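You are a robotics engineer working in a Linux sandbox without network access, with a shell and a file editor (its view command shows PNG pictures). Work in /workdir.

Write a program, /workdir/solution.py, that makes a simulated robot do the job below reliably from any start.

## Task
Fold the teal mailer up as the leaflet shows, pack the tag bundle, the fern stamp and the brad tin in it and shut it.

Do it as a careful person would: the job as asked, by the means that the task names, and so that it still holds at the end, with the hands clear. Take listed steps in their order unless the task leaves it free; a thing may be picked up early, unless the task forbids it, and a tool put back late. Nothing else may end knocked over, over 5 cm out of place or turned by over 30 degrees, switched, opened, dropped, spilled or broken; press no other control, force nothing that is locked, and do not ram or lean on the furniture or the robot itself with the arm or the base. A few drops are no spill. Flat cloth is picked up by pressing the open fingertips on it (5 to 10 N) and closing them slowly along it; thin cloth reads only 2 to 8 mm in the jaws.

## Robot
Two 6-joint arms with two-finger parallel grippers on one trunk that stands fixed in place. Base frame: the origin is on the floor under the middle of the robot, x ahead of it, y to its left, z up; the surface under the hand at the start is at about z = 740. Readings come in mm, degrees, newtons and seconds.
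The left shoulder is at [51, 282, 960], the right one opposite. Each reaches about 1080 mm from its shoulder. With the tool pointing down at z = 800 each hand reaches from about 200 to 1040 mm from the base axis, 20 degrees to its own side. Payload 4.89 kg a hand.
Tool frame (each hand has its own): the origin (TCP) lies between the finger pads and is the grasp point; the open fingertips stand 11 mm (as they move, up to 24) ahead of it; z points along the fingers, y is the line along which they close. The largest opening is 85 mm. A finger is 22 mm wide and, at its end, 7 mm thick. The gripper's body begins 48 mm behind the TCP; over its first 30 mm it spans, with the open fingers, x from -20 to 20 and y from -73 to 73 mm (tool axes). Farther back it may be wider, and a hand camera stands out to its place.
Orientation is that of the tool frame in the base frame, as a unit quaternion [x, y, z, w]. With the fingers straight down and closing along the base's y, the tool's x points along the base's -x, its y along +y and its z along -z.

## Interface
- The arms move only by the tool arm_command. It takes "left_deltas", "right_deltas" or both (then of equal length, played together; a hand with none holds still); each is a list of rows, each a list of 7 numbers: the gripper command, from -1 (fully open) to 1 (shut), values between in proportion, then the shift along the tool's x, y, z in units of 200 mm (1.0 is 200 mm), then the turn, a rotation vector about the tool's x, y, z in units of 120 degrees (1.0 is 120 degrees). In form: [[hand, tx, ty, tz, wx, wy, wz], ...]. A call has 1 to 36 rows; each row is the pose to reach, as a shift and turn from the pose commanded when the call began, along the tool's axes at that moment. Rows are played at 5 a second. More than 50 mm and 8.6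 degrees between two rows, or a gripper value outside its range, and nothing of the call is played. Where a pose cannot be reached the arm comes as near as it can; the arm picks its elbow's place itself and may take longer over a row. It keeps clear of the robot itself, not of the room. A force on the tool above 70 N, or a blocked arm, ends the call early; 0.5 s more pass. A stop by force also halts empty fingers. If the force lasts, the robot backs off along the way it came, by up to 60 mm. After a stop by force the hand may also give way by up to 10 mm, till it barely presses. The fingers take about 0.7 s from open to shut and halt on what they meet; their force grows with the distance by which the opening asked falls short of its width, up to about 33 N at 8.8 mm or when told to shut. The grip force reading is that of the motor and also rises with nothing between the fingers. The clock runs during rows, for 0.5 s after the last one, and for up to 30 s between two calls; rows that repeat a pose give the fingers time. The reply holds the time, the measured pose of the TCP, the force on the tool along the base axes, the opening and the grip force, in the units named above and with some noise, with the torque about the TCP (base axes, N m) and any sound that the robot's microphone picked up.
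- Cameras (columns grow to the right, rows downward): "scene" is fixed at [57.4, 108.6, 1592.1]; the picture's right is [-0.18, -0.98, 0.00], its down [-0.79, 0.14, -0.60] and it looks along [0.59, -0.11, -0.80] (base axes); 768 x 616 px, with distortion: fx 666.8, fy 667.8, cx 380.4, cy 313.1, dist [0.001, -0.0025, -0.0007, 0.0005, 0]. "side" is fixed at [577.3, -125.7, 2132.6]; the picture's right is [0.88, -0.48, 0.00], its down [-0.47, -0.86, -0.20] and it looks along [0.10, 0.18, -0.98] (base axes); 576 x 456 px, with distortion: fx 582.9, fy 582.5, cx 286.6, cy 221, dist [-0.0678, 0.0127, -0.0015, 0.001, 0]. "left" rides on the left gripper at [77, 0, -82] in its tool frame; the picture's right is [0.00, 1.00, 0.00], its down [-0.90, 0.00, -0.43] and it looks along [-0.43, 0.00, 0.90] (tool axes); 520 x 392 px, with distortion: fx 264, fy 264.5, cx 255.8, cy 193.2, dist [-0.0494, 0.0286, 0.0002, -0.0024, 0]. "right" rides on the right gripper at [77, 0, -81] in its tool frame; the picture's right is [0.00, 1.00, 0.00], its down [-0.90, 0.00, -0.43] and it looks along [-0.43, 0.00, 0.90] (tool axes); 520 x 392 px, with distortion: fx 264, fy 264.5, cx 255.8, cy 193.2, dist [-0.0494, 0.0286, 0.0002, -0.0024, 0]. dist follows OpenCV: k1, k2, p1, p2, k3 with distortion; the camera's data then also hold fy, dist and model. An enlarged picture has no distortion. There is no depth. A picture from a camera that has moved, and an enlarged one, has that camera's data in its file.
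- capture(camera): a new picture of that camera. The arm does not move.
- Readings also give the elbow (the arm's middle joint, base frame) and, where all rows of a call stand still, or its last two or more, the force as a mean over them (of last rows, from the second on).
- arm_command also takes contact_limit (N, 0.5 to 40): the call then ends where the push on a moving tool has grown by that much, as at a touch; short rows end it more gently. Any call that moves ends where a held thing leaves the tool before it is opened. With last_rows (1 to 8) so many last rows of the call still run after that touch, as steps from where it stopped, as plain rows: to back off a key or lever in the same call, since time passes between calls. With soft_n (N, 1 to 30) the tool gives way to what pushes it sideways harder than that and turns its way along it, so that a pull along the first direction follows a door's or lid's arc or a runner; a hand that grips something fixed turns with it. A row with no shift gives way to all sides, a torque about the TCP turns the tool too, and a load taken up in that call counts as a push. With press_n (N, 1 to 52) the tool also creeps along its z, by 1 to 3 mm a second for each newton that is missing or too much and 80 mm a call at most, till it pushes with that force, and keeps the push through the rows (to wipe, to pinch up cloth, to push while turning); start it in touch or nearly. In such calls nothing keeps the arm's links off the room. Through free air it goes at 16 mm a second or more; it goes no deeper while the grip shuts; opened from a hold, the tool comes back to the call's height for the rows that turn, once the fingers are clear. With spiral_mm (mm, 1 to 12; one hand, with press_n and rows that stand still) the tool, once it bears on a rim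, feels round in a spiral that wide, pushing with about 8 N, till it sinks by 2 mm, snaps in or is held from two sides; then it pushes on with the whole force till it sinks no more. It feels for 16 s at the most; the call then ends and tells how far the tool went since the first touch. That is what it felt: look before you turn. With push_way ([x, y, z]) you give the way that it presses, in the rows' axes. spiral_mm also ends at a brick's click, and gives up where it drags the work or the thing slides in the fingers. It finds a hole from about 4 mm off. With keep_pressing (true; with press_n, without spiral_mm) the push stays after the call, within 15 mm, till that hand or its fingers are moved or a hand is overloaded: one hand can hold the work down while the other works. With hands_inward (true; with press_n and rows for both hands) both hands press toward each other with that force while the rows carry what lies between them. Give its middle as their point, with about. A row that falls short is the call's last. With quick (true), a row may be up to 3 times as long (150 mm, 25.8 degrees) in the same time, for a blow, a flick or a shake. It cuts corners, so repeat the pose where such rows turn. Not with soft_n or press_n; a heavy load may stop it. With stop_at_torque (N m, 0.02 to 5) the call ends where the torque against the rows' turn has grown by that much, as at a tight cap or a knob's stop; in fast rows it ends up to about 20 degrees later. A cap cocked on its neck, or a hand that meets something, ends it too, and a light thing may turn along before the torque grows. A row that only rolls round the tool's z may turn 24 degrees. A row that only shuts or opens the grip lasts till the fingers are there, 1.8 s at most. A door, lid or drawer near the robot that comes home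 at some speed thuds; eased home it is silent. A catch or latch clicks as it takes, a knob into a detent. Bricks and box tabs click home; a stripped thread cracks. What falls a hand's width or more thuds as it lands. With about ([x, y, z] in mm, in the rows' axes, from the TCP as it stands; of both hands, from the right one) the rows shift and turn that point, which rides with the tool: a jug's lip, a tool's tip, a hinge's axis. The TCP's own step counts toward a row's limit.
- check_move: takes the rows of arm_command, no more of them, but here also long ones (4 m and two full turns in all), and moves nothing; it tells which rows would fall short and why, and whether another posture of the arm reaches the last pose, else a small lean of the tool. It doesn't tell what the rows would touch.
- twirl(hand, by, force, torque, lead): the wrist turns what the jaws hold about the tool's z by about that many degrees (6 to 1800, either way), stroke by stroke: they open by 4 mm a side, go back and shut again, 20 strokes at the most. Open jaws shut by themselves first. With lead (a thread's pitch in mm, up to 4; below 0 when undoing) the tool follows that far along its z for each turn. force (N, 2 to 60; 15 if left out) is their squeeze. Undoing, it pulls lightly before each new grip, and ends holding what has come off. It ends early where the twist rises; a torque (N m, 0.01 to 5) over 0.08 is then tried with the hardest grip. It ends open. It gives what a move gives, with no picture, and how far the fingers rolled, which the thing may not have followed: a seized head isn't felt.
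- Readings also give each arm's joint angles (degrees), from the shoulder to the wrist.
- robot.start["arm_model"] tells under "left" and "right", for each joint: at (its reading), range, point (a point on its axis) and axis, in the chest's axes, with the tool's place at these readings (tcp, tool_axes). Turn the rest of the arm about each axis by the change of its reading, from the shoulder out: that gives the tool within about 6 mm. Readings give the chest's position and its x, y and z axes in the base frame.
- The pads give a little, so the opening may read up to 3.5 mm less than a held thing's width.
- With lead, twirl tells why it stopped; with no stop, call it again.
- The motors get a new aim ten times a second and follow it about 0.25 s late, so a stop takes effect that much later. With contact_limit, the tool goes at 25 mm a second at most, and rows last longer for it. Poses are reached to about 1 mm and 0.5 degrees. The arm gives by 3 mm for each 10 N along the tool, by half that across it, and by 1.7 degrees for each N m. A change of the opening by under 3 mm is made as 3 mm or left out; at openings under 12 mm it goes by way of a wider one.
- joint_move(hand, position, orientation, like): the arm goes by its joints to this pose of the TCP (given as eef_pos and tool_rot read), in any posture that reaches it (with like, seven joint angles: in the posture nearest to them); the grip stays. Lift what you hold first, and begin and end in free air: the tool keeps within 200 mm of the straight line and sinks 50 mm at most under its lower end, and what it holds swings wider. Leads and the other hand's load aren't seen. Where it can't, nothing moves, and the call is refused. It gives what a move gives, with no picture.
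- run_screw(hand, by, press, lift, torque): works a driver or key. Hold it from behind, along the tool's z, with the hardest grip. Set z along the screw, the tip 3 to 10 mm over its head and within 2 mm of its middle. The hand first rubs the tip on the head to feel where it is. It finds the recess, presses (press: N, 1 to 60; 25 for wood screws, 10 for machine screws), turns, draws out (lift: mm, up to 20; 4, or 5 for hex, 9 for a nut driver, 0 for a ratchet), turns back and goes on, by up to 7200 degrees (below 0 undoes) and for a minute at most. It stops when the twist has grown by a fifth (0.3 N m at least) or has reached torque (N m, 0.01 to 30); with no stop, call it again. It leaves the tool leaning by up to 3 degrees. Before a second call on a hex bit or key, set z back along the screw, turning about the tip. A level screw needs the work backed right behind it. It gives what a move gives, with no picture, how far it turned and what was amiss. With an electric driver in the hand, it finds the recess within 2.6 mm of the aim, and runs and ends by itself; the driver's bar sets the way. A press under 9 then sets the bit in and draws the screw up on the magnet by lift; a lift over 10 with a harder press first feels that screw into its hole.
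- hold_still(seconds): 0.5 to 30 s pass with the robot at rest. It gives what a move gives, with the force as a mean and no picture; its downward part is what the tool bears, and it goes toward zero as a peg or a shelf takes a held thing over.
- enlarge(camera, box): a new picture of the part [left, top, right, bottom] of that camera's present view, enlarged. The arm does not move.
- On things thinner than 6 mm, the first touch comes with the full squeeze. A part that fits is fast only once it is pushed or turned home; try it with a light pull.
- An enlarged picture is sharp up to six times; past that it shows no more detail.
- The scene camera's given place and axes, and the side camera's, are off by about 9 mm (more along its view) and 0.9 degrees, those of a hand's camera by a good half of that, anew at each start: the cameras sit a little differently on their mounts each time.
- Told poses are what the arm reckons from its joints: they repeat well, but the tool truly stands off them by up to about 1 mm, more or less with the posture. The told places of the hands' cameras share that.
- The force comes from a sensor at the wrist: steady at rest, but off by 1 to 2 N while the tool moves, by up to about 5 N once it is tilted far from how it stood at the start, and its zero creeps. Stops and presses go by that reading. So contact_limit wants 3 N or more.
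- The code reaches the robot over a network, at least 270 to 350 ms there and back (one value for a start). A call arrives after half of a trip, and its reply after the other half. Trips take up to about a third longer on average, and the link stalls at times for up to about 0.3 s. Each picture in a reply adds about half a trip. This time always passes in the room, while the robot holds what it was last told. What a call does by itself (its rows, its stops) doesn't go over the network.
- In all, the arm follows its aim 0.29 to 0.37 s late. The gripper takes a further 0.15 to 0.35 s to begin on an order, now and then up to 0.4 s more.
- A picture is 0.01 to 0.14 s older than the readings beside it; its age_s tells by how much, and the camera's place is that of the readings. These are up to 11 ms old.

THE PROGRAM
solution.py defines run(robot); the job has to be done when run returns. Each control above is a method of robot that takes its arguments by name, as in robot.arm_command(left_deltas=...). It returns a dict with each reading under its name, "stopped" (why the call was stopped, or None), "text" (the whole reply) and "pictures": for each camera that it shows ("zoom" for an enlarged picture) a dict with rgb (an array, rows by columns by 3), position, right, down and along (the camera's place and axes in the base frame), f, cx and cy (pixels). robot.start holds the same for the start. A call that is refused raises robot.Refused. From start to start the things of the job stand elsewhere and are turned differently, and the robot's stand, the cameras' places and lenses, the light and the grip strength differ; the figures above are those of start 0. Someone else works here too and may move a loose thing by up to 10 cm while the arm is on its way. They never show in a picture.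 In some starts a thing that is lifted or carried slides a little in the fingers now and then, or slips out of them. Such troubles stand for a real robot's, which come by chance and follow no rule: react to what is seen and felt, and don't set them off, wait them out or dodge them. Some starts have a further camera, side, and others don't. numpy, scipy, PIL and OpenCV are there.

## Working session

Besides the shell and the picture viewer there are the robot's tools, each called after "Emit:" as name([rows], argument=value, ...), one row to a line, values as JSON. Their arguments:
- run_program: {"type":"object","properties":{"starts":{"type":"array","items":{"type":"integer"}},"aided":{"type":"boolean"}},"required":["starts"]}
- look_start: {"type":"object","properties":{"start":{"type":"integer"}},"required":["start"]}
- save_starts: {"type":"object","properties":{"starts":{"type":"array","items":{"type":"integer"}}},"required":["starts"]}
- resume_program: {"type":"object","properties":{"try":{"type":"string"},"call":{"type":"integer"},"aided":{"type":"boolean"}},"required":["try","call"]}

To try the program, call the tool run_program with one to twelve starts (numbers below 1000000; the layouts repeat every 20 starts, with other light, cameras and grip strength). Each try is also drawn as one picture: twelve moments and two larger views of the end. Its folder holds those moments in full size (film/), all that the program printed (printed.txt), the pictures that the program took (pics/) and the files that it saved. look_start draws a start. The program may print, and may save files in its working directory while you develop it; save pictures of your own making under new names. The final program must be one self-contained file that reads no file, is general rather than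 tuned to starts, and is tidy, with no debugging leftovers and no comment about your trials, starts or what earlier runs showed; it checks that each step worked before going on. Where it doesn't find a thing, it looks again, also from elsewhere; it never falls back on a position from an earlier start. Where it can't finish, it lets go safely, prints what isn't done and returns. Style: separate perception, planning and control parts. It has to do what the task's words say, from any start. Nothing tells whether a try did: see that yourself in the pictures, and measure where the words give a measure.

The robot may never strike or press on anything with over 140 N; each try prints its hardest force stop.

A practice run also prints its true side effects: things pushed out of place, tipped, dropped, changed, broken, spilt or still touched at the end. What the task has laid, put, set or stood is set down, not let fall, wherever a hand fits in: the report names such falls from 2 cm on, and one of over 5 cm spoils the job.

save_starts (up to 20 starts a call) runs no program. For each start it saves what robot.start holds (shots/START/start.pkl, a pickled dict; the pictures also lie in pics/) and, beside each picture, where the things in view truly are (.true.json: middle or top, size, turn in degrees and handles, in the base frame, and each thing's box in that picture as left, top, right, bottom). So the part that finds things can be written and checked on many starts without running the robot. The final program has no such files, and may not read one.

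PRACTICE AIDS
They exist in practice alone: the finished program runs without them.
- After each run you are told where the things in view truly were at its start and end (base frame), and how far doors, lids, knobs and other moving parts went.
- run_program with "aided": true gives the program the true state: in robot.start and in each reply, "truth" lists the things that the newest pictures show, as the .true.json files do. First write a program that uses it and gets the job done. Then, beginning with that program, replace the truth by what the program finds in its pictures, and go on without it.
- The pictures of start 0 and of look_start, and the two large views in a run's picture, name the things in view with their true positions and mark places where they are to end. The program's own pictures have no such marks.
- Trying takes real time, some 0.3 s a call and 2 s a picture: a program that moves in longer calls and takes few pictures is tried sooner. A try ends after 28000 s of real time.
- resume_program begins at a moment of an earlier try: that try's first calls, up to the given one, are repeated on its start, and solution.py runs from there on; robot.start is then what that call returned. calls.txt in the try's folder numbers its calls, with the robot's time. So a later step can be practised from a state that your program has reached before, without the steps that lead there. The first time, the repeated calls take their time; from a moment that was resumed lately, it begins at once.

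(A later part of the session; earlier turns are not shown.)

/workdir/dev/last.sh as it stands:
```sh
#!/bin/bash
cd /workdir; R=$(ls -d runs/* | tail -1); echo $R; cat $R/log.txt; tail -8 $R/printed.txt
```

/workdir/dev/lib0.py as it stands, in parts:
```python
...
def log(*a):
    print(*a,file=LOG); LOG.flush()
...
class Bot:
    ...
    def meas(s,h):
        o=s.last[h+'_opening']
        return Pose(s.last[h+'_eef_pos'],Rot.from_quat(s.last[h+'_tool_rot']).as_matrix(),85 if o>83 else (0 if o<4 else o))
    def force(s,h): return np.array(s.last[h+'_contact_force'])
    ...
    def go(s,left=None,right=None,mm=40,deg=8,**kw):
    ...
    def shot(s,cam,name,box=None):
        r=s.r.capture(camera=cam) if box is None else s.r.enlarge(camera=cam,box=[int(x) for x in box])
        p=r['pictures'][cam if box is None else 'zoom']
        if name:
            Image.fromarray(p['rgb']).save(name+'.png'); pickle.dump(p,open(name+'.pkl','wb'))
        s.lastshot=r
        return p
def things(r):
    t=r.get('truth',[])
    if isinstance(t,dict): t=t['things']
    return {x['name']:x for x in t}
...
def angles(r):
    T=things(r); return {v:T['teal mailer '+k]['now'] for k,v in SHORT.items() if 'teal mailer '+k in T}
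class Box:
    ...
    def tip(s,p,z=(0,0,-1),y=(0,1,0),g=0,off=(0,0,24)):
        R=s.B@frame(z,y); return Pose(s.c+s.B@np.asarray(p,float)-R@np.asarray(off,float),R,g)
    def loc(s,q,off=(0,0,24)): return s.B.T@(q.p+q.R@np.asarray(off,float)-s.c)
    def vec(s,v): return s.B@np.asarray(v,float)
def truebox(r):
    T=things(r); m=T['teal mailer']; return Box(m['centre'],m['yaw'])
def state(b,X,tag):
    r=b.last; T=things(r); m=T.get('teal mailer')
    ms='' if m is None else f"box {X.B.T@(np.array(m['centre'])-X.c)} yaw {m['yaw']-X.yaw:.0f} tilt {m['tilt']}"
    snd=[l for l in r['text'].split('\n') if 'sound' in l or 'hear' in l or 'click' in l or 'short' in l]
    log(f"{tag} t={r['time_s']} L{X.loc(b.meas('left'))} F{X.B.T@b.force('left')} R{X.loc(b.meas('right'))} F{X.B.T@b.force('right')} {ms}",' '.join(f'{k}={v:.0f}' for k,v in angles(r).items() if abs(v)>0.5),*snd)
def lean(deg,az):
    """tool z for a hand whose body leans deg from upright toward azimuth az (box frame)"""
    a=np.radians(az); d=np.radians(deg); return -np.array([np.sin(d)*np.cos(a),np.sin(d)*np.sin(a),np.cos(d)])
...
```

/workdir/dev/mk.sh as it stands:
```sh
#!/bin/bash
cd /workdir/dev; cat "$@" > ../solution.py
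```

```bash
cd /workdir; cat runs/016_start0/log.txt; cat runs/015_start0/log.txt | head -30; cat runs/016_start0/calls.txt | head -20
```

```text
press t=6.7 L[-57.5  42.5   1.4] F[-1.1 -2.  29. ] R[  44.9 -100.4   30.6] F[ 0.2 -0.1 -0.2] box [0. 0. 1.] yaw 0 tilt 0 
STOP stopped in row 5 (right hand): the force on the tool changed by as much as was asked; the commanded pose now lies on the row's line, as far along as the tool got
w 85 z0 -0.45032531122001274
 pre 0 intf 3 [-117.4   -0.6] [ 2.5 -7.7  0.7] w=85.6 F=-0.0 | [-116.1    7.4] [ 2.7 -6.5 -1.6] w=85.2 F=7.0 [529. 232. 741.]
 pre 2 intf 3 [-116.9   -1. ] [-0.4 -6.1  4.9] w=85.6 F=0.0 | [-116.     7.4] [ 0.1 -5.2 -1.9] w=85.2 F=7.1 [529. 232. 741.]
 pre 2 intf 5 [-116.3   -0.8] [  0.3 -11.1   6.2] w=85.6 F=-0.0 | [-114.6    7.3] [ 1.6 -7.6 -1.2] w=85.6 F=7.0 [530. 233. 741.]
 pre 4 intf 5 [-115.3   -0.8] [-0.4 -8.3  9.8] w=85.6 F=-0.0 | [-114.3    8.1] [-0.3 -6.3 -1.1] w=85.2 F=7.9 [530. 233. 741.]
 pre 4 intf 8 [-114.3   -0.9] [  0.6 -15.5   9.4] w=85.6 F=-0.0 | [-112.2    8.1] [ 1.5 -9.  -1.1] w=85.6 F=7.7 [531. 234. 741.]
STOP stopped in row 4 (right hand): the force on the tool changed by as much as was asked; the commanded pose now lies on the row's line, as far along as the tool got
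w 60 z0 -0.3026372784072464
 pre 0 intf 3 [-114.6   -0. ] [-0.4  0.  -0.1] w=60.4 F=-0.0 | [-113.2   10. ] [-0.3 -0.  -0.6] w=60.4 F=-0.0 [531. 234. 741.]
 pre 2 intf 3 [-115.1   -0.5] [-0.9 -2.4  4. ] w=60.8 F=-0.0 | [-113.8    9.4] [-0.6  0.  -0.7] w=60.4 F=-0.0 [531. 234. 741.]
 pre 2 intf 5 [-113.    -0.5] [-0.8 -3.5  4.4] w=61.2 F=-0.0 | [-111.8    9.7] [-0.4  0.  -0.6] w=60.4 F=0.3 [531. 234. 741.]
 pre 4 intf 5 [-113.4   -0.7] [ 0.2 -5.3  9.1] w=61.6 F=0.3 | [-111.8    9.6] [-0.4  0.  -0.5] w=60.4 F=0.2 [531. 234. 741.]
 pre 4 intf 8 [-112.4   -1. ] [  0.7 -10.7   9.6] w=62.8 F=0.1 | [-111.3    7.7] [ 2.  -8.9 -1.4] w=61.6 F=7.5 [531. 234. 741.]
STOP stopped in row 5 (right hand): the force on the tool changed by as much as was asked; the commanded pose now lies on the row's line, as far along as the tool got
w 40 z0 -0.08341629402866602
 pre 0 intf 3 [-116.    -0.1] [ 0.  -0.6  0.8] w=40.4 F=-0.0 | [-114.6    9.9] [-0.2  0.3 -0.8] w=40.4 F=-0.0 [531. 234. 741.]
 pre 2 intf 3 [-116.    -0.1] [-0.4 -2.6  4.2] w=40.8 F=-0.0 | [-114.7    9.6] [-0.3  0.1 -0.4] w=40.4 F=-0.0 [531. 234. 741.]
 pre 2 intf 5 [-113.4   -0.1] [-0.7 -2.7  4.1] w=40.8 F=-0.0 | [-111.7    9.9] [-0.3  0.1 -0.7] w=40.4 F=-0.0 [531. 234. 741.]
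 pre 4 intf 5 [-114.    -0.4] [-0.2 -4.9  8.4] w=41.2 F=-0.0 | [-112.3    9.9] [ 0.1  0.2 -0.6] w=40.4 F=-0.0 [531. 234. 741.]
 pre 4 intf 8 [-112.    -0.4] [-1.1 -7.9  8.9] w=42.0 F=-0.0 | [-111.     8.7] [-0.1 -5.2 -1.9] w=41.2 F=7.7 [532. 235. 741.]
STOP stopped in row 4 (right hand): the force on the tool changed by as much as was asked; the commanded pose now lies on the row's line, as far along as the tool got
w 25 z0 0.5646002177606988
 pre 0 intf 3 [-115.8    0.5] [-0.2  0.3 -0.7] w=25.2 F=-0.0 | [-114.9    9.9] [-0.6  0.2 -0.7] w=25.2 F=-0.0 [532. 235. 741.]
 pre 2 intf 3 [-116.4    0.2] [-0.4 -3.1  4.9] w=25.6 F=-0.0 | [-114.8   10.2] [-0.3  0.4 -0.6] w=25.2 F=-0.0 [532. 235. 741.]
 pre 2 intf 5 [-114.3    0.2] [-0.5 -3.   5.1] w=25.6 F=-0.0 | [-112.7   10.5] [-0.4  0.1 -0.6] w=25.2 F=-0.0 [532. 235. 741.]
 pre 4 intf 5 [-114.9    0.2] [-1.  -5.6  9.5] w=26.0 F=-0.0 | [-112.3   10.2] [-0.3  0.3 -0.8] w=25.2 F=-0.0 [532. 235. 741.]
 pre 4 intf 8 [-111.9    0.1] [-0.4 -7.9  9.3] w=26.4 F=-0.0 | [-110.8    9.4] [-0.6 -3.2 -1.9] w=26.0 F=7.7 [532. 235. 741.]
press t=6.7 L[-57.3  42.1   1.5] F[ 1.4 -1.  28.5] R[ 44.6 -81.8   0.1] F[ 0.1  0.1 -0.3] box [0. 0. 1.] yaw 0 tilt 0 
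in 10.0 [-0.2 -3.6  4.7] [ 1.7 -0.8 28.3] [528. 232. 741.] -0.0 -0.0
lift 13.1 [-0.1  0.2 -0.6] [ 1.7 -0.7 28.3] [528. 232. 741.] 0.0 -0.0
free 14.5 [-0.2  0.5  0. ] [ 1.1 -0.9 28.8] [528. 232. 741.] 0.0 -0.0
90 18.9 [-0.2 -0.2 -0.5] [ 1.6 -0.9 28.7] [528. 232. 741.] 0.0 -0.0
 free 22.4 [-0.4 -0.2 -0.2] [ 1.1 -0.8 28.7] [528. 232. 741.] 0.0 -0.0
90 26.0 [-0.1 -0.3 -0.2] [ 1.6 -1.1 28.7] [528. 232. 741.] 0.0 -0.0
 free 29.6 [ 0.   0.  -0.2] [ 1.3 -0.6 28.6] [528. 232. 741.] 0.0 -0.0
90 33.1 [-0.5 -0.1 -0.4] [ 1.6 -0.9 28.5] [528. 232. 741.] 0.0 -0.0
  held 54.0 [-0.4  0.1 -0.2] [ 1.3 -1.  28.4] [528. 232. 741.] 0.0 -0.0
 free 57.5 [-0.6 -0.  -0.4] [ 1.  -0.6 28.5] [528. 232. 741.] 0.0 -0.0
  waited 78.4 [-0.5  0.3  0. ] [ 1.3 -1.  28.2] [528. 232. 741.] 0.0 -0.0
135 83.8 [-0.2  0.2  0. ] [ 1.2 -1.  28.3] [528. 232. 741.] 0.0 None
 free 88.2 [-0.1  0.2 -0.2] [ 1.1 -0.1 27.6] [528. 232. 741.] 0.0 -0.0
back50 92.2 [0.3 0.2 0. ] [ 0.9 -0.6 27.7] [528. 232. 741.] 0.0 -0.0
 free 94.7 [-0.1 -0.2 -0.1] [ 1.  -0.9 28.2] [528. 232. 741.] 0.0 -0.0
back30 98.1 [ 0.2 -0.1  0.3] [ 0.8 -0.6 28.3] [528. 232. 741.] 0.0 -0.0
 free 101.5 [-0.1 -0.2 -0.1] [ 0.9 -0.9 28.4] [528. 232. 741.] 0.0 -0.0
back10 105.6 [-0.5  0.  -0.1] [ 1.  -0.5 28. ] [528. 232. 741.] 0.0 -0.0
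 free 109.8 [-0.1 -0.2 -0.3] [ 1.3 -0.8 28.2] [528. 232. 741.] 0.0 -0.0
1 3.0 s arm_command
2 4.5 s arm_command
3 6.7 s arm_command
4 7.0 s capture
5 9.0 s arm_command
6 11.0 s arm_command
7 13.7 s arm_command
8 15.9 s arm_command
9 17.2 s arm_command
10 20.0 s arm_command
11 22.2 s arm_command
12 23.5 s arm_command
13 26.3 s arm_command
14 28.4 s arm_command
15 29.8 s arm_command
16 32.5 s arm_command
17 34.7 s arm_command
18 36.1 s arm_command
19 38.8 s arm_command
20 41.0 s arm_command
```

View /workdir/tmp/o.png

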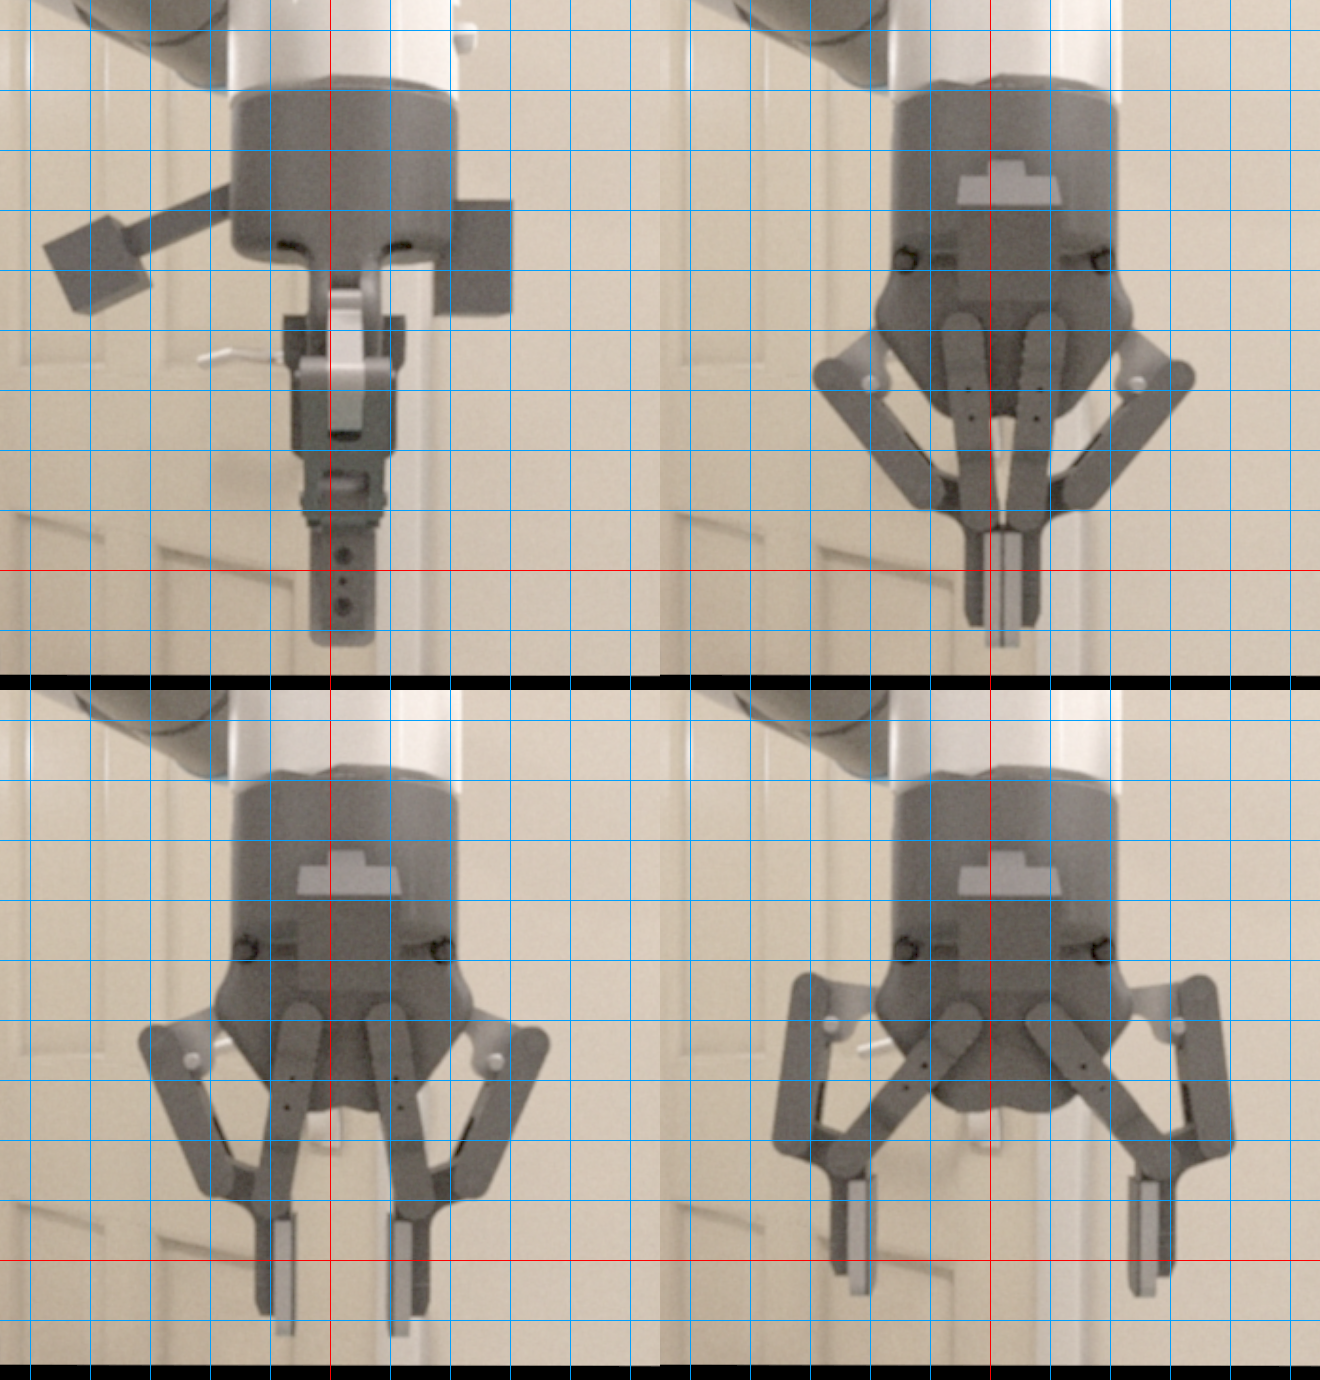

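```bash
cd /workdir; cat > dev/e10.py <<'EOF'
def run(robot):
    b=Bot(robot); X=truebox(robot.start)
    hold=lambda h:X.tip([-60,42,h],lean(25,180),[0,1,0],60,(0,0,19))
    off=(0,-42.5,11)
    Q=lambda v,h,l=3.5:X.tip([45,v,h],lean(l,270),[0,1,0],85,off)
    b.go(left=hold(100),right=Q(-125,100)); 
    b.go(left=hold(10),right=Q(-125,10)); 
    b.go(left=[hold(8)]*6,press_n=28,keep_pressing=True,push_way=list(b.cmd['left'].R.T@[0,0,-1])); state(b,X,'press')
    b.shot('scene',None)
    def st(tag): 
        a=angles(b.last); log(tag,b.last['time_s'],X.loc(b.meas('right'),off),X.B.T@b.force('right'),X.B.T@b.force('left'),np.array(things(b.last)['teal mailer']['centre']),a.get('F'),a.get('eRF'))
    b.go(right=[Q(-125,4)]*2)
    b.go(right=Q(-125,-5),contact_limit=4,mm=2); z0=X.loc(b.meas('right'),off)[2]; st('touch')
    way=list(b.cmd['right'].R.T@X.vec([0,1,0]))
    for n in (4,6,8):
        b.go(right=[Q(-125,z0+1),Q(-125,z0-2),Q(-125,z0-2),Q(-122,z0-2),Q(-120,z0-2)]); st('pre')
        b.go(right=[Q(-120,z0-2)]*3+[Q(-120+h*h/134,z0+h) for h in (-1,0,2,4,7,10,10)],press_n=n+2,push_way=way); st(f'lift{n}')
        log(b.last['text'][:600])
        b.go(right=[Q(-126,11),Q(-126,5)])
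    b.go(right=[Q(-125,z0+1),Q(-125,z0-2),Q(-125,z0-2),Q(-122,z0-2),Q(-120,z0-2)]); st('pre')
    b.go(right=[Q(-120,z0-2)]*3+[Q(-120+67-np.sqrt(67*67-h*h),z0+h) for h in (-1,0,2,4,7,10,14,18,22,26,30,34,38,42,42)],press_n=7,push_way=way); st(f'lift')
    b.go(right=[Q(-130,40),Q(-130,10)]); st('free')
    def P(a):
        t=np.radians(a)
        if a<=90: return Q(-51.5-67*np.cos(t)-1.5*np.sin(t)+(2 if a<50 else 0),max(2,67*np.sin(t)-14))
        return Q(-51.5-54*np.cos(t)-1.5*np.sin(t),1.5+54*np.sin(t)-1.5*np.cos(t))
    b.go(right=[Q(-122,2)]+[P(a) for a in range(15,91,5)]); st('90')
    b.go(right=[P(a) for a in range(90,29,-5)]); st(' free')
    b.go(right=[P(a) for a in range(30,91,5)]); st('90')
    b.go(right=[P(a) for a in range(90,29,-5)]); st(' free')
    b.go(right=[P(a) for a in range(30,91,5)]); st('90')
    b.last=robot.hold_still(seconds=20); st('  held')
    b.go(right=[P(a) for a in range(90,29,-5)]); st(' free')
    b.last=robot.hold_still(seconds=20); st('  waited')
    b.go(right=[P(a) for a in range(30,136,5)]); st('135')
    b.go(right=[P(a) for a in range(135,54,-5)]); st(' free')
    b.go(right=[P(a) for a in range(55,136,5)]); st('135')
    b.last=robot.hold_still(seconds=30); st('  held')
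    b.go(right=[P(a) for a in range(135,54,-5)]); st(' free')
    b.last=robot.hold_still(seconds=30); st('  waited')
    # push it back with the inner finger
    def I(a,r=50):
        t=np.radians(a); return Q(-51.5-r*np.cos(t)+1.5*np.sin(t)-85,1.5+r*np.sin(t)+1.5*np.cos(t)-5.5*0,0)
    b.go(right=[I(85)])
    for a in (50,30,10):
        b.go(right=[I(x) for x in range(85,a-1,-5)]); st(f'back{a}')
        b.go(right=[I(x) for x in range(a,86,5)]); st(f' free')
EOF
dev/mk.sh lib0.py e10.py
```

```text
(no output)
```

Emit:
run_program(starts=[0], aided=true)

```text
start 0: the program ran to its end; ended at 203 s after 39 calls; force stops 0; side effects: swap box is still touched; swap box back is still touched; picture: runs/018_start0/film.png
truly, at the start (base frame, mm): teal mailer middle [528.0, 232.0, 741.0], turned -49.0 degrees; tag bundle middle [777.0, -167.0, 748.0], turned -110.0 degrees; teal mailer inside top [531.0, 234.0, 743.0], turned -49.0 degrees; fern stamp middle [681.0, -19.0, 748.0], turned -99.0 degrees; brad tin middle [754.0, -53.0, 748.0], turned -142.0 degrees; teal mailer back wall middle [592.0, 287.0, 741.0], turned to -0.0 degrees (shut 90.0, open 0.0); teal mailer right back ear middle [661.0, 205.0, 741.0], turned to 0.0 degrees (shut 90.0, open 0.0); teal mailer left back ear middle [521.0, 368.0, 741.0], turned to 0.0 degrees (shut 90.0, open 0.0); teal mailer front wall middle [464.0, 177.0, 741.0], turned to 0.0 degrees (shut 90.0, open 0.0); teal mailer right outer wall middle [607.0, 139.0, 741.0], turned to -0.0 degrees (shut 90.0, open 0.0); teal mailer left outer wall middle [448.0, 324.0, 741.0], turned to -0.0 degrees (shut 90.0, open 0.0); teal mailer lid middle [656.0, 342.0, 741.0], turned to -0.0 degrees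 (shut 90.0, open 0.0); teal mailer right front ear middle [534.0, 96.0, 741.0], turned to -0.0 degrees (shut 90.0, open 0.0); teal mailer right wall top middle [631.0, 111.0, 741.0], turned to -0.0 degrees (shut 90.0, open 0.0); teal mailer left front ear middle [394.0, 259.0, 741.0], turned to -0.0 degrees (shut 90.0, open 0.0); teal mailer right lid wing middle [721.0, 264.0, 741.0], turned to 0.0 degrees (shut 90.0, open 0.0)
truly, at the end (base frame, mm): teal mailer middle [529.0, 233.0, 741.0], turned -49.0 degrees; tag bundle middle [777.0, -167.0, 748.0], turned -110.0 degrees; teal mailer inside top [532.0, 236.0, 743.0], turned -49.0 degrees; fern stamp middle [681.0, -19.0, 748.0], turned -99.0 degrees; brad tin middle [754.0, -53.0, 748.0], turned -142.0 degrees; teal mailer left back ear middle [521.0, 369.0, 742.0], turned to 0.2 degrees (shut 90.0, open 0.0); teal mailer left outer wall middle [449.0, 325.0, 742.0], turned to 0.1 degrees (shut 90.0, open 0.0); teal mailer front wall middle [465.0, 177.0, 742.0], turned to -0.0 degrees (shut 90.0, open 0.0); teal mailer back wall middle [593.0, 289.0, 741.0], turned to 0.0 degrees (shut 90.0, open 0.0); teal mailer right front ear middle [537.0, 97.0, 742.0], turned to -0.0 degrees (shut 90.0, open 0.0); teal mailer left wall top middle [424.0, 353.0, 742.0], turned to -0.0 degrees (shut 90.0, open 0.0); teal mailer left lid wing middle [588.0, 420.0, 742.0], turned to 0.1 degrees (shut 90.0, open 0.0); teal mailer left front ear middle [395.0, 259.0, 742.0], turned to 0.0 degrees (shut 90.0, open 0.0); teal mailer left inner wall middle [401.0, 380.0, 742.0], turned to -0.0 degrees (shut 90.0, open 0.0); teal mailer right outer wall middle [610.0, 141.0, 742.0], turned to -0.0 degrees (shut 90.0, open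 0.0); teal mailer lid middle [656.0, 344.0, 741.0], turned to 0.0 degrees (shut 90.0, open 0.0)
truly, parts that move: teal mailer back wall turns from 90 (shut) to 0 (open) degrees: -0 at the start, -0 to -0 on the way, 0 at the end; teal mailer right back ear turns from 90 (shut) to 0 (open) degrees: 0 at the start, 0 to 0 on the way, 0 at the end; teal mailer left back ear turns from 90 (shut) to 0 (open) degrees: 0 at the start, 0 to 0.2 on the way, 0.2 at the end; teal mailer front wall turns from 90 (shut) to 0 (open) degrees: 0 at the start, 0 to 8.6 on the way, -0 at the end; teal mailer right outer wall turns from 90 (shut) to 0 (open) degrees: -0 at the start, -0 to -0 on the way, -0 at the end; teal mailer left outer wall turns from 90 (shut) to 0 (open) degrees: -0 at the start, -0 to 0.1 on the way, 0.1 at the end; teal mailer lid turns from 90 (shut) to 0 (open) degrees: -0 at the start, -0 to -0 on the way, 0 at the end; teal mailer right front ear turns from 90 (shut) to 0 (open) degrees: -0 at the start, -0 to -0 on the way, -0 at the end
```

```bash
cd /workdir; dev/last.sh
```

```text
runs/018_start0
press t=6.7 L[-57.3  42.1   1.5] F[ 1.4 -1.  28.5] R[ 44.6 -81.8   0.1] F[ 0.1  0.1 -0.3] box [0. 0. 1.] yaw 0 tilt 0 
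STOP stopped in row 5 (right hand): the force on the tool changed by as much as was asked; the commanded pose now lies on the row's line, as far along as the tool got
touch 10.6 [  44.4 -125.2   -0.9] [-0.4  0.1  0.3] [ 1.6 -0.7 28.3] [528. 232. 741.] 0.0 -0.0
pre 12.6 [  45.4 -120.8   -0.8] [-0.6 -2.9  4. ] [ 1.6 -0.7 28.3] [528. 232. 741.] 0.0 -0.0
lift4 15.5 [  45.5 -117.     7.2] [ 1.1 -4.1 -1.6] [ 1.6 -0.7 28.1] [528. 232. 741.] 6.9 -0.0
time_s: 15.5
left_eef_pos: [515.6, 310.8, 763.2]
left_tool_rot: [0.404, 0.888, -0.093, 0.2]
left_contact_force: [0.5, -1.7, 28.1]
left_still pressing with: 28
left_moment: [-0.09, 0.24, 0.06]
left_opening: 63.6
left_grasp_force: 9.5
left_joint angles: [-15.7, 25.3, 0.0, 142.0, 178.7, 67.0, -62.3]
left_elbow: [237.1, 462.9, 1344.0]
right_eef_pos: [501.0, 148.4, 760.8]
right_tool_rot: [0.414, 0.91, 0.027, 0.015]
right_contact_force: [-2.4, -3.5, -1.6]
right_moment: [-0.06, -0.03, 0.04]
right_opening: 85.2
right_grasp_force: 0.8
right_joint angles: [41.6, 45.3, 0.0, 86.9, 135.7, 90.3, 90.6]
right
pre 18.8 [  44.9 -119.4   -0.8] [-0.4 -1.   1.8] [ 1.3 -0.5 28.4] [528. 232. 741.] 0.1 -0.0
lift6 21.8 [  45.7 -115.8    9.2] [ 1.2 -5.4 -2.1] [ 0.8  0.2 28.3] [529. 232. 741.] 8.6 -0.0
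time_s: 21.8
left_eef_pos: [515.7, 311.1, 763.2]
left_tool_rot: [0.402, 0.889, -0.092, 0.2]
left_contact_force: [0.7, -0.5, 28.3]
left_still pressing with: 28
left_moment: [-0.14, 0.27, 0.18]
left_opening: 63.6
left_grasp_force: 9.4
left_joint angles: [-15.7, 25.4, 0.0, 142.1, 178.9, 67.1, -62.0]
left_elbow: [237.1, 462.9, 1344.0]
right_eef_pos: [502.1, 148.9, 762.8]
right_tool_rot: [0.414, 0.91, 0.029, 0.01]
right_contact_force: [-3.3, -4.5, -2.1]
right_moment: [-0.04, -0.05, 0.05]
right_opening: 85.2
right_grasp_force: 0.9
right_joint angles: [41.3, 45.2, 0.0, 86.6, 135.3, 89.7, 90.2]
right_
pre 25.1 [  44.4 -118.1   -0.8] [ 0.1 -1.1  1.8] [ 1.1 -0.1 28. ] [529. 232. 741.] 0.0 -0.0
lift8 28.1 [  45.  -114.7    9.1] [ 1.5 -7.7 -1.4] [ 0.7  0.8 27.4] [529. 233. 741.] 8.4 -0.0
time_s: 28.1
left_eef_pos: [515.8, 311.4, 763.0]
left_tool_rot: [0.399, 0.89, -0.091, 0.2]
left_contact_force: [1.1, 0.0, 27.4]
left_still pressing with: 28
left_moment: [-0.13, 0.27, 0.36]
left_opening: 63.6
left_grasp_force: 9.0
left_joint angles: [-15.7, 25.4, 0.0, 142.1, 179.1, 67.2, -61.7]
left_elbow: [237.1, 462.9, 1344.0]
right_eef_pos: [502.4, 150.3, 762.6]
right_tool_rot: [0.413, 0.91, 0.027, 0.013]
right_contact_force: [-4.8, -6.2, -1.4]
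right_moment: [-0.07, 0.0, 0.09]
right_opening: 85.6
right_grasp_force: 0.7
right_joint angles: [41.5, 45.4, 0.0, 86.3, 135.1, 90.1, 90.3]
right_elb
pre 31.4 [  44.6 -118.3   -0.8] [-0.3 -0.5  1.3] [ 0.8  0.6 28. ] [529. 233. 741.] 0.0 -0.0
lift 36.0 [ 43.7 -90.5  42.9] [-0.1 -0.2 -0.8] [ 0.8  0.5 27.6] [529. 233. 741.] 0.0 -0.0
free 37.4 [  45.7 -129.3    9.6] [-0.3 -0.1 -0.2] [ 1.3  0.7 27.4] [529. 233. 741.] 0.0 -0.0
90 41.8 [ 45.4 -52.8  52.9] [-0.1  0.1 -0.4] [ 1.3  0.2 28.1] [529. 233. 741.] 0.0 -0.0
 free 45.3 [  45.7 -107.7   19.5] [-0.7 -0.  -0.1] [ 0.6  0.3 28. ] [529. 233. 741.] 0.0 -0.0
90 48.9 [ 45.5 -52.4  53.3] [-0.3 -0.1 -0.2] [ 1.  -0.1 27.7] [529. 233. 741.] 0.0 -0.0
 free 52.5 [  45.8 -108.4   19.2] [-0.2  0.1 -0.1] [ 0.7  0.5 27.7] [529. 233. 741.] 0.0 -0.0
90 56.1 [ 45.7 -52.8  53.2] [-0.4 -0.  -0.2] [ 0.9 -0.1 27.9] [529. 233. 741.] 0.0 -0.0
  held 77.0 [ 45.7 -52.8  53.3] [-0.2  0.1 -0.2] [ 0.8  0.2 27.3] [529. 233. 741.] 0.0 -0.0
 free 80.6 [  46.2 -107.5   19.8] [-0.6  0.   0. ] [ 0.8  0.2 28. ] [529. 233. 741.] 0.0 -0.0
  waited 101.4 [  46.1 -107.6   19.9] [-0.6  0.1  0.1] [ 0.8 -0.  27.6] [529. 233. 741.] 0.0 -0.0
135 106.8 [ 45.4 -14.7  40.5] [-0.3  0.3 -0.1] [ 1.   0.1 27.6] [529. 233. 741.] 0.0 None
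 free 111.1 [ 45.6 -90.4  40.9] [-0.4  0.3  0.1] [ 0.8  0.2 27.4] [529. 233. 741.] 0.0 -0.0
135 115.4 [ 45.8 -14.   40.8] [-0.2  0.2  0. ] [ 0.6 -0.2 27.9] [529. 233. 741.] 0.0 None
  held 146.2 [ 45.8 -14.   40.9] [-0.1 -0.2  0. ] [ 1.1 -0.1 27.3] [529. 233. 741.] 0.0 None
 free 150.6 [ 45.6 -91.2  40.8] [-0.4  0.1  0.2] [ 0.6  0.2 27.2] [529. 233. 741.] -0.0 -0.0
  waited 181.4 [ 45.6 -91.3  40.9] [-0.2  0.5  0. ] [ 0.7 -0.3 26.9] [529. 233. 741.] -0.0 -0.0
back50 185.4 [  45.7 -167.    40.6] [-0.1 -0.2 -0.1] [ 0.4 -0.2 27.3] [529. 233. 741.] -0.0 -0.0
 free 188.0 [  46.  -139.    52.2] [-0.1 -0.  -0.2] [ 0.7 -0.5 27.2] [529. 233. 741.] -0.0 -0.0
back30 191.3 [  45.4 -178.    27.7] [-0.  -0.4  0. ] [ 0.4 -0.1 27. ] [529. 233. 741.] -0.0 -0.0
 free 194.7 [  46.  -139.3   51.4] [-0.3 -0.3 -0.4] [ 0.5 -0.3 27.1] [529. 233. 741.] -0.0 -0.0
back10 198.8 [  45.8 -185.5   11.3] [-0.1 -0.2 -0.1] [ 0.4 -0.3 27.2] [529. 233. 741.] -0.0 -0.0
 free 203.1 [  46.3 -139.7   51.6] [-0.2 -0.2  0. ] [ 0.6 -0.4 27.5] [529. 233. 741.] -0.0 -0.0
```

```bash
cd /workdir; cat > dev/e11.py <<'EOF'
OFF=np.array((0,-42.5,11))
class Flap:
    """hinge point h (box frame, on table), outward dir o, length L; the working finger is the outer one"""
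    def __init__(s,X,h,o,L,sign=1):
        s.X=X; s.h=np.array([h[0],h[1],0.]); s.o=np.array([o[0],o[1],0.]); s.L=L; s.sign=sign
        s.off=OFF*[1,sign,1]
    def pose(s,r,z,l=3.5,g=85):
        az=np.degrees(np.arctan2(s.o[1],s.o[0]))
        return s.X.tip(s.h+s.o*r+[0,0,z],lean(l,az),-s.o*s.sign,g,s.off)
    def where(s,q):
        p=s.X.loc(q,s.off)-s.h; return np.array([p@s.o,p[2]])
    def force(s,f):
        f=s.X.B.T@f; return np.array([f@s.o,f[2]])
def edge_lift(b,h,F,top=28,push=8,st=lambda t:0):
    L=F.L
    b.go(**{h:[F.pose(L+7,6)]*2}); f0=F.force(b.force(h))
    z=-3.
    b.go(**{h:[F.pose(L+7,1),F.pose(L+7,z),F.pose(L+7,z)]}); 
    zt=F.where(b.meas(h))[1]; f=F.force(b.force(h))-f0
    z+=(f[1]-4.5)/2.5
    st(f'down {zt:.1f} {f}')
    r=L-3
    b.go(**{h:[F.pose(L+7,z),F.pose(L+4,z),F.pose(L+1,z),F.pose(L-1,z),F.pose(r,z),F.pose(r,z)]})
    for i in range(4):
        f=F.force(b.force(h))-f0; st(f'in {r:.1f} {f}')
        if f[0]>push-1: break
        r-=min(3,(push-f[0])/2.5+.3); b.go(**{h:[F.pose(r,z)]*2})
    hh=0
    for H in (4,9,15,21,28,35):
        if H>top: break
        ps=[F.pose(np.sqrt(r*r-x*x),zt+x) for x in np.linspace(hh,H,3)]
        b.go(**{h:ps}); hh=H
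        f=F.force(b.force(h))-f0; t=np.arcsin(H/L); fr=f[0]*np.cos(t)+f[1]*np.sin(t)
        st(f'up {H} r={r:.1f} {f} fr={fr:.1f}')
        if f[0]<1.5: return False
        r-=np.clip((push-fr)/3,-1,2)
    return True
def run(robot):
    b=Bot(robot); X=truebox(robot.start)
    hold=lambda h:X.tip([-60,42,h],lean(25,180),[0,1,0],60,(0,0,19))
    off=(0,-42.5,11)
    Q=lambda v,h,l=3.5:X.tip([45,v,h],lean(l,270),[0,1,0],85,off)
    b.go(left=hold(100),right=Q(-125,100)); 
    b.go(left=hold(10),right=Q(-125,10)); 
    b.go(left=[hold(8)]*6,press_n=28,keep_pressing=True,push_way=list(b.cmd['left'].R.T@[0,0,-1])); state(b,X,'press')
    b.shot('scene',None)
    def st(tag): 
        a=angles(b.last); log(tag,b.last['time_s'],X.loc(b.meas('right'),off),X.B.T@b.force('right'),np.array(things(b.last)['teal mailer']['centre']),a.get('F'),a.get('eRF'))
    F=Flap(X,(45,-51.5),(0,-1),67)
    for i in range(3):
        if edge_lift(b,'right',F,35,8,st): break
        b.go(right=[Q(-126,20)])
    def P(a):
        t=np.radians(a)
        if a<=90: return Q(-51.5-67*np.cos(t)-1.5*np.sin(t)+(2 if a<50 else 0),max(2,67*np.sin(t)-14))
        return Q(-51.5-54*np.cos(t)-1.5*np.sin(t),1.5+54*np.sin(t)-1.5*np.cos(t))
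    b.go(right=[P(a) for a in range(45,91,5)]); st('90')
    b.go(right=[P(a) for a in range(90,29,-5)]); st(' free')
    b.go(right=[P(a) for a in range(30,91,5)]); st('90')
    b.go(right=[P(a) for a in range(90,29,-5)]); st(' free')
    b.go(right=[P(a) for a in range(30,91,5)]); st('90')
    b.last=robot.hold_still(seconds=20); st('  held')
    b.go(right=[P(a) for a in range(90,29,-5)]); st(' free')
    b.last=robot.hold_still(seconds=20); st('  waited')
    b.go(right=[P(a) for a in range(30,136,5)]); st('135')
    b.go(right=[P(a) for a in range(135,54,-5)]); st(' free')
    b.go(right=[P(a) for a in range(55,136,5)]); st('135')
    b.last=robot.hold_still(seconds=30); st('  held')
    b.go(right=[P(a) for a in range(135,54,-5)]); st(' free')
    b.last=robot.hold_still(seconds=30); st('  waited')
    # push it back with the inner finger
    def I(a,r=50):
        t=np.radians(a); return Q(-51.5-r*np.cos(t)+1.5*np.sin(t)-85,1.5+r*np.sin(t)+1.5*np.cos(t)-5.5*0,0)
    b.go(right=[I(85)])
    for a in (50,30,10):
        b.go(right=[I(x) for x in range(85,a-1,-5)]); st(f'back{a}')
        b.go(right=[I(x) for x in range(a,86,5)]); st(f' free')
EOF
dev/mk.sh lib0.py e11.py
```

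```text
(no output)
```

Emit:
run_program(starts=[0], aided=true)

```text
start 0: the program ran to its end; ended at 186 s after 34 calls; force stops 0; side effects: swap box is still touched; swap box back is still touched; picture: runs/019_start0/film.png
truly, at the start (base frame, mm): teal mailer middle [528.0, 232.0, 741.0], turned -49.0 degrees; tag bundle middle [777.0, -167.0, 748.0], turned -110.0 degrees; teal mailer inside top [531.0, 234.0, 743.0], turned -49.0 degrees; fern stamp middle [681.0, -19.0, 748.0], turned -99.0 degrees; brad tin middle [754.0, -53.0, 748.0], turned -142.0 degrees; teal mailer back wall middle [592.0, 287.0, 741.0], turned to -0.0 degrees (shut 90.0, open 0.0); teal mailer right back ear middle [661.0, 205.0, 741.0], turned to 0.0 degrees (shut 90.0, open 0.0); teal mailer left back ear middle [521.0, 368.0, 741.0], turned to 0.0 degrees (shut 90.0, open 0.0); teal mailer front wall middle [464.0, 177.0, 741.0], turned to 0.0 degrees (shut 90.0, open 0.0); teal mailer right outer wall middle [607.0, 139.0, 741.0], turned to -0.0 degrees (shut 90.0, open 0.0); teal mailer left outer wall middle [448.0, 324.0, 741.0], turned to -0.0 degrees (shut 90.0, open 0.0); teal mailer lid middle [656.0, 342.0, 741.0], turned to -0.0 degrees (shut 90.0, open 0.0); teal mailer right front ear middle [534.0, 96.0, 741.0], turned to -0.0 degrees (shut 90.0, open 0.0); teal mailer right wall top middle [631.0, 111.0, 741.0], turned to -0.0 degrees (shut 90.0, open 0.0); teal mailer left front ear middle [394.0, 259.0, 741.0], turned to -0.0 degrees (shut 90.0, open 0.0); teal mailer right lid wing middle [721.0, 264.0, 741.0], turned to 0.0 degrees (shut 90.0, open 0.0)
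truly, at the end (base frame, mm): teal mailer middle [534.0, 237.0, 741.0], turned -46.0 degrees; tag bundle middle [777.0, -167.0, 748.0], turned -110.0 degrees; teal mailer inside top [537.0, 239.0, 743.0], turned -46.0 degrees; fern stamp middle [681.0, -19.0, 748.0], turned -99.0 degrees; brad tin middle [754.0, -53.0, 748.0], turned -142.0 degrees; teal mailer left back ear middle [518.0, 372.0, 742.0], turned to 0.1 degrees (shut 90.0, open 0.0); teal mailer front wall middle [477.0, 181.0, 759.0], turned to 31.6 degrees (shut 90.0, open 0.0); teal mailer left outer wall middle [448.0, 324.0, 742.0], turned to 0.1 degrees (shut 90.0, open 0.0); teal mailer back wall middle [595.0, 296.0, 741.0], turned to 0.0 degrees (shut 90.0, open 0.0); teal mailer right front ear middle [552.0, 104.0, 758.0], turned to -0.0 degrees (shut 90.0, open 0.0); teal mailer left wall top middle [423.0, 350.0, 742.0], turned to -0.0 degrees (shut 90.0, open 0.0); teal mailer left front ear middle [402.0, 259.0, 758.0], turned to 0.0 degrees (shut 90.0, open 0.0); teal mailer left lid wing middle [583.0, 427.0, 742.0], turned to 0.1 degrees (shut 90.0, open 0.0); teal mailer left inner wall middle [398.0, 376.0, 742.0], turned to -0.0 degrees (shut 90.0, open 0.0); teal mailer lid middle [654.0, 354.0, 741.0], turned to 0.0 degrees (shut 90.0, open 0.0); teal mailer right outer wall middle [619.0, 149.0, 742.0], turned to 0.1 degrees (shut 90.0, open 0.0)
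truly, parts that move: teal mailer back wall turns from 90 (shut) to 0 (open) degrees: -0 at the start, -0 to -0 on the way, 0 at the end; teal mailer right back ear turns from 90 (shut) to 0 (open) degrees: 0 at the start, 0 to 0 on the way, 0 at the end; teal mailer left back ear turns from 90 (shut) to 0 (open) degrees: 0 at the start, 0 to 0.1 on the way, 0.1 at the end; teal mailer front wall turns from 90 (shut) to 0 (open) degrees: 0 at the start, 0 to 118.2 on the way, 31.6 at the end; teal mailer right outer wall turns from 90 (shut) to 0 (open) degrees: -0 at the start, -0 to 0.3 on the way, 0.1 at the end; teal mailer left outer wall turns from 90 (shut) to 0 (open) degrees: -0 at the start, -0 to 0.1 on the way, 0.1 at the end; teal mailer lid turns from 90 (shut) to 0 (open) degrees: -0 at the start, -0 to -0 on the way, 0 at the end; teal mailer right front ear turns from 90 (shut) to 0 (open) degrees: -0 at the start, -0 to -0 on the way, -0 at the end
```

```bash
cd /workdir; dev/last.sh
```

```text
runs/019_start0
press t=6.7 L[-57.3  42.2   1.6] F[ 1.8 -0.7 27.1] R[ 44.6 -81.8   0.1] F[ 0.   0.  -0.3] box [0. 0. 1.] yaw 0 tilt 0 
down -0.8 [0.1 3.1] 10.1 [  45.2 -125.4   -0.8] [-0.8 -0.2  2.8] [528. 232. 741.] 0.0 -0.0
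in 64.0 [8.1 5.6] 12.3 [  45.  -118.    -0.9] [-0.3 -8.2  5.3] [528. 232. 741.] -0.0 -0.0
up 4 r=64.0 [ 5.1 -0.8] fr=5.0 13.9 [  45.6 -117.1    2.7] [ 1.4 -5.2 -1.1] [528. 232. 741.] 3.0 -0.0
up 9 r=63.0 [ 6.6 -1.5] fr=6.3 15.4 [  46.  -115.8    7.3] [ 2.8 -6.7 -1.8] [529. 232. 741.] 7.0 -0.0
up 15 r=62.4 [ 6.2 -2.1] fr=5.6 17.0 [  45.9 -114.7   13.3] [ 1.4 -6.3 -2.4] [529. 233. 741.] 12.0 -0.0
up 21 r=61.6 [ 8.7 -1.2] fr=7.9 18.5 [  46.1 -112.4   18.7] [ 3.  -8.8 -1.5] [529. 233. 741.] 17.0 -0.0
up 28 r=61.6 [8.8 0. ] fr=8.0 20.1 [  46.3 -109.1   26.9] [ 4.3 -8.9 -0.3] [529. 233. 741.] 24.5 -0.0
up 35 r=61.6 [8.5 0.7] fr=7.7 21.6 [  46.2 -105.5   34.1] [ 2.3 -8.6  0.4] [529. 233. 741.] 31.4 -0.0
90 24.6 [ 45.2 -52.9  60.7] [ 1.4 -1.9 11.9] [531. 235. 741.] 92.4 -0.0
 free 28.2 [  44.9 -108.5   19.9] [-0.3  0.4 -0.1] [531. 235. 741.] 43.6 -0.0
90 31.8 [ 44.8 -53.5  53.4] [-0.1 -1.8  0.6] [531. 235. 741.] 84.5 -0.0
 free 35.3 [  44.9 -108.6   19.5] [-0.2  0.2  0.1] [531. 235. 741.] 44.2 -0.0
90 38.9 [ 44.7 -53.8  54.4] [ 0.1 -2.8  0.8] [531. 235. 741.] 84.3 -0.0
  held 59.7 [ 44.8 -53.2  53.9] [ 0.3 -2.1  0.9] [531. 235. 741.] 84.8 -0.0
 free 63.3 [  44.6 -108.5   19.6] [-0.4  0.3 -0.2] [531. 235. 741.] 45.6 -0.0
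  waited 84.1 [  44.6 -108.6   19.8] [-0.5  0.2 -0.1] [531. 234. 741.] 45.6 -0.0
135 89.5 [ 45.1 -19.   49. ] [  2.  -18.1  15.2] [532. 235. 741.] 117.3 -0.0
 free 93.9 [ 45.  -91.4  41.6] [-0.1  0.3  0.2] [533. 235. 741.] 61.3 -0.0
135 98.3 [ 45.2 -18.5  47.2] [  1.4 -16.3  12.9] [533. 236. 741.] 117.4 -0.0
  held 129.1 [ 45.9 -16.4  47.2] [ 1.9 -9.6 12.7] [534. 236. 741.] 118.2 -0.0
 free 133.5 [ 44.8 -90.9  41.2] [-0.2  0.3 -0.1] [534. 236. 741.] 69.6 -0.0
  waited 164.4 [ 44.6 -90.9  41.1] [-0.3  0.1  0.5] [534. 236. 741.] 69.6 -0.0
back50 168.3 [  45.  -167.8   40.9] [0.2 0.5 0.3] [534. 237. 741.] 43.7 -0.0
 free 170.8 [  44.5 -139.5   51.6] [-0.5 -0.2 -0.4] [534. 237. 741.] 55.9 -0.0
back30 174.3 [  44.9 -178.7   28.5] [-0.2  0.2  1.6] [534. 237. 741.] 27.8 -0.0
 free 177.8 [  44.7 -139.9   51.4] [-0.2  0.1  0. ] [534. 237. 741.] 48.9 -0.0
back10 182.0 [  45.  -185.3   12.4] [-1.1  0.1  1.2] [534. 237. 741.] 10.5 -0.0
 free 186.1 [  45.1 -139.5   51.9] [-0.1 -0.7 -0.4] [534. 237. 741.] 31.6 -0.0
```

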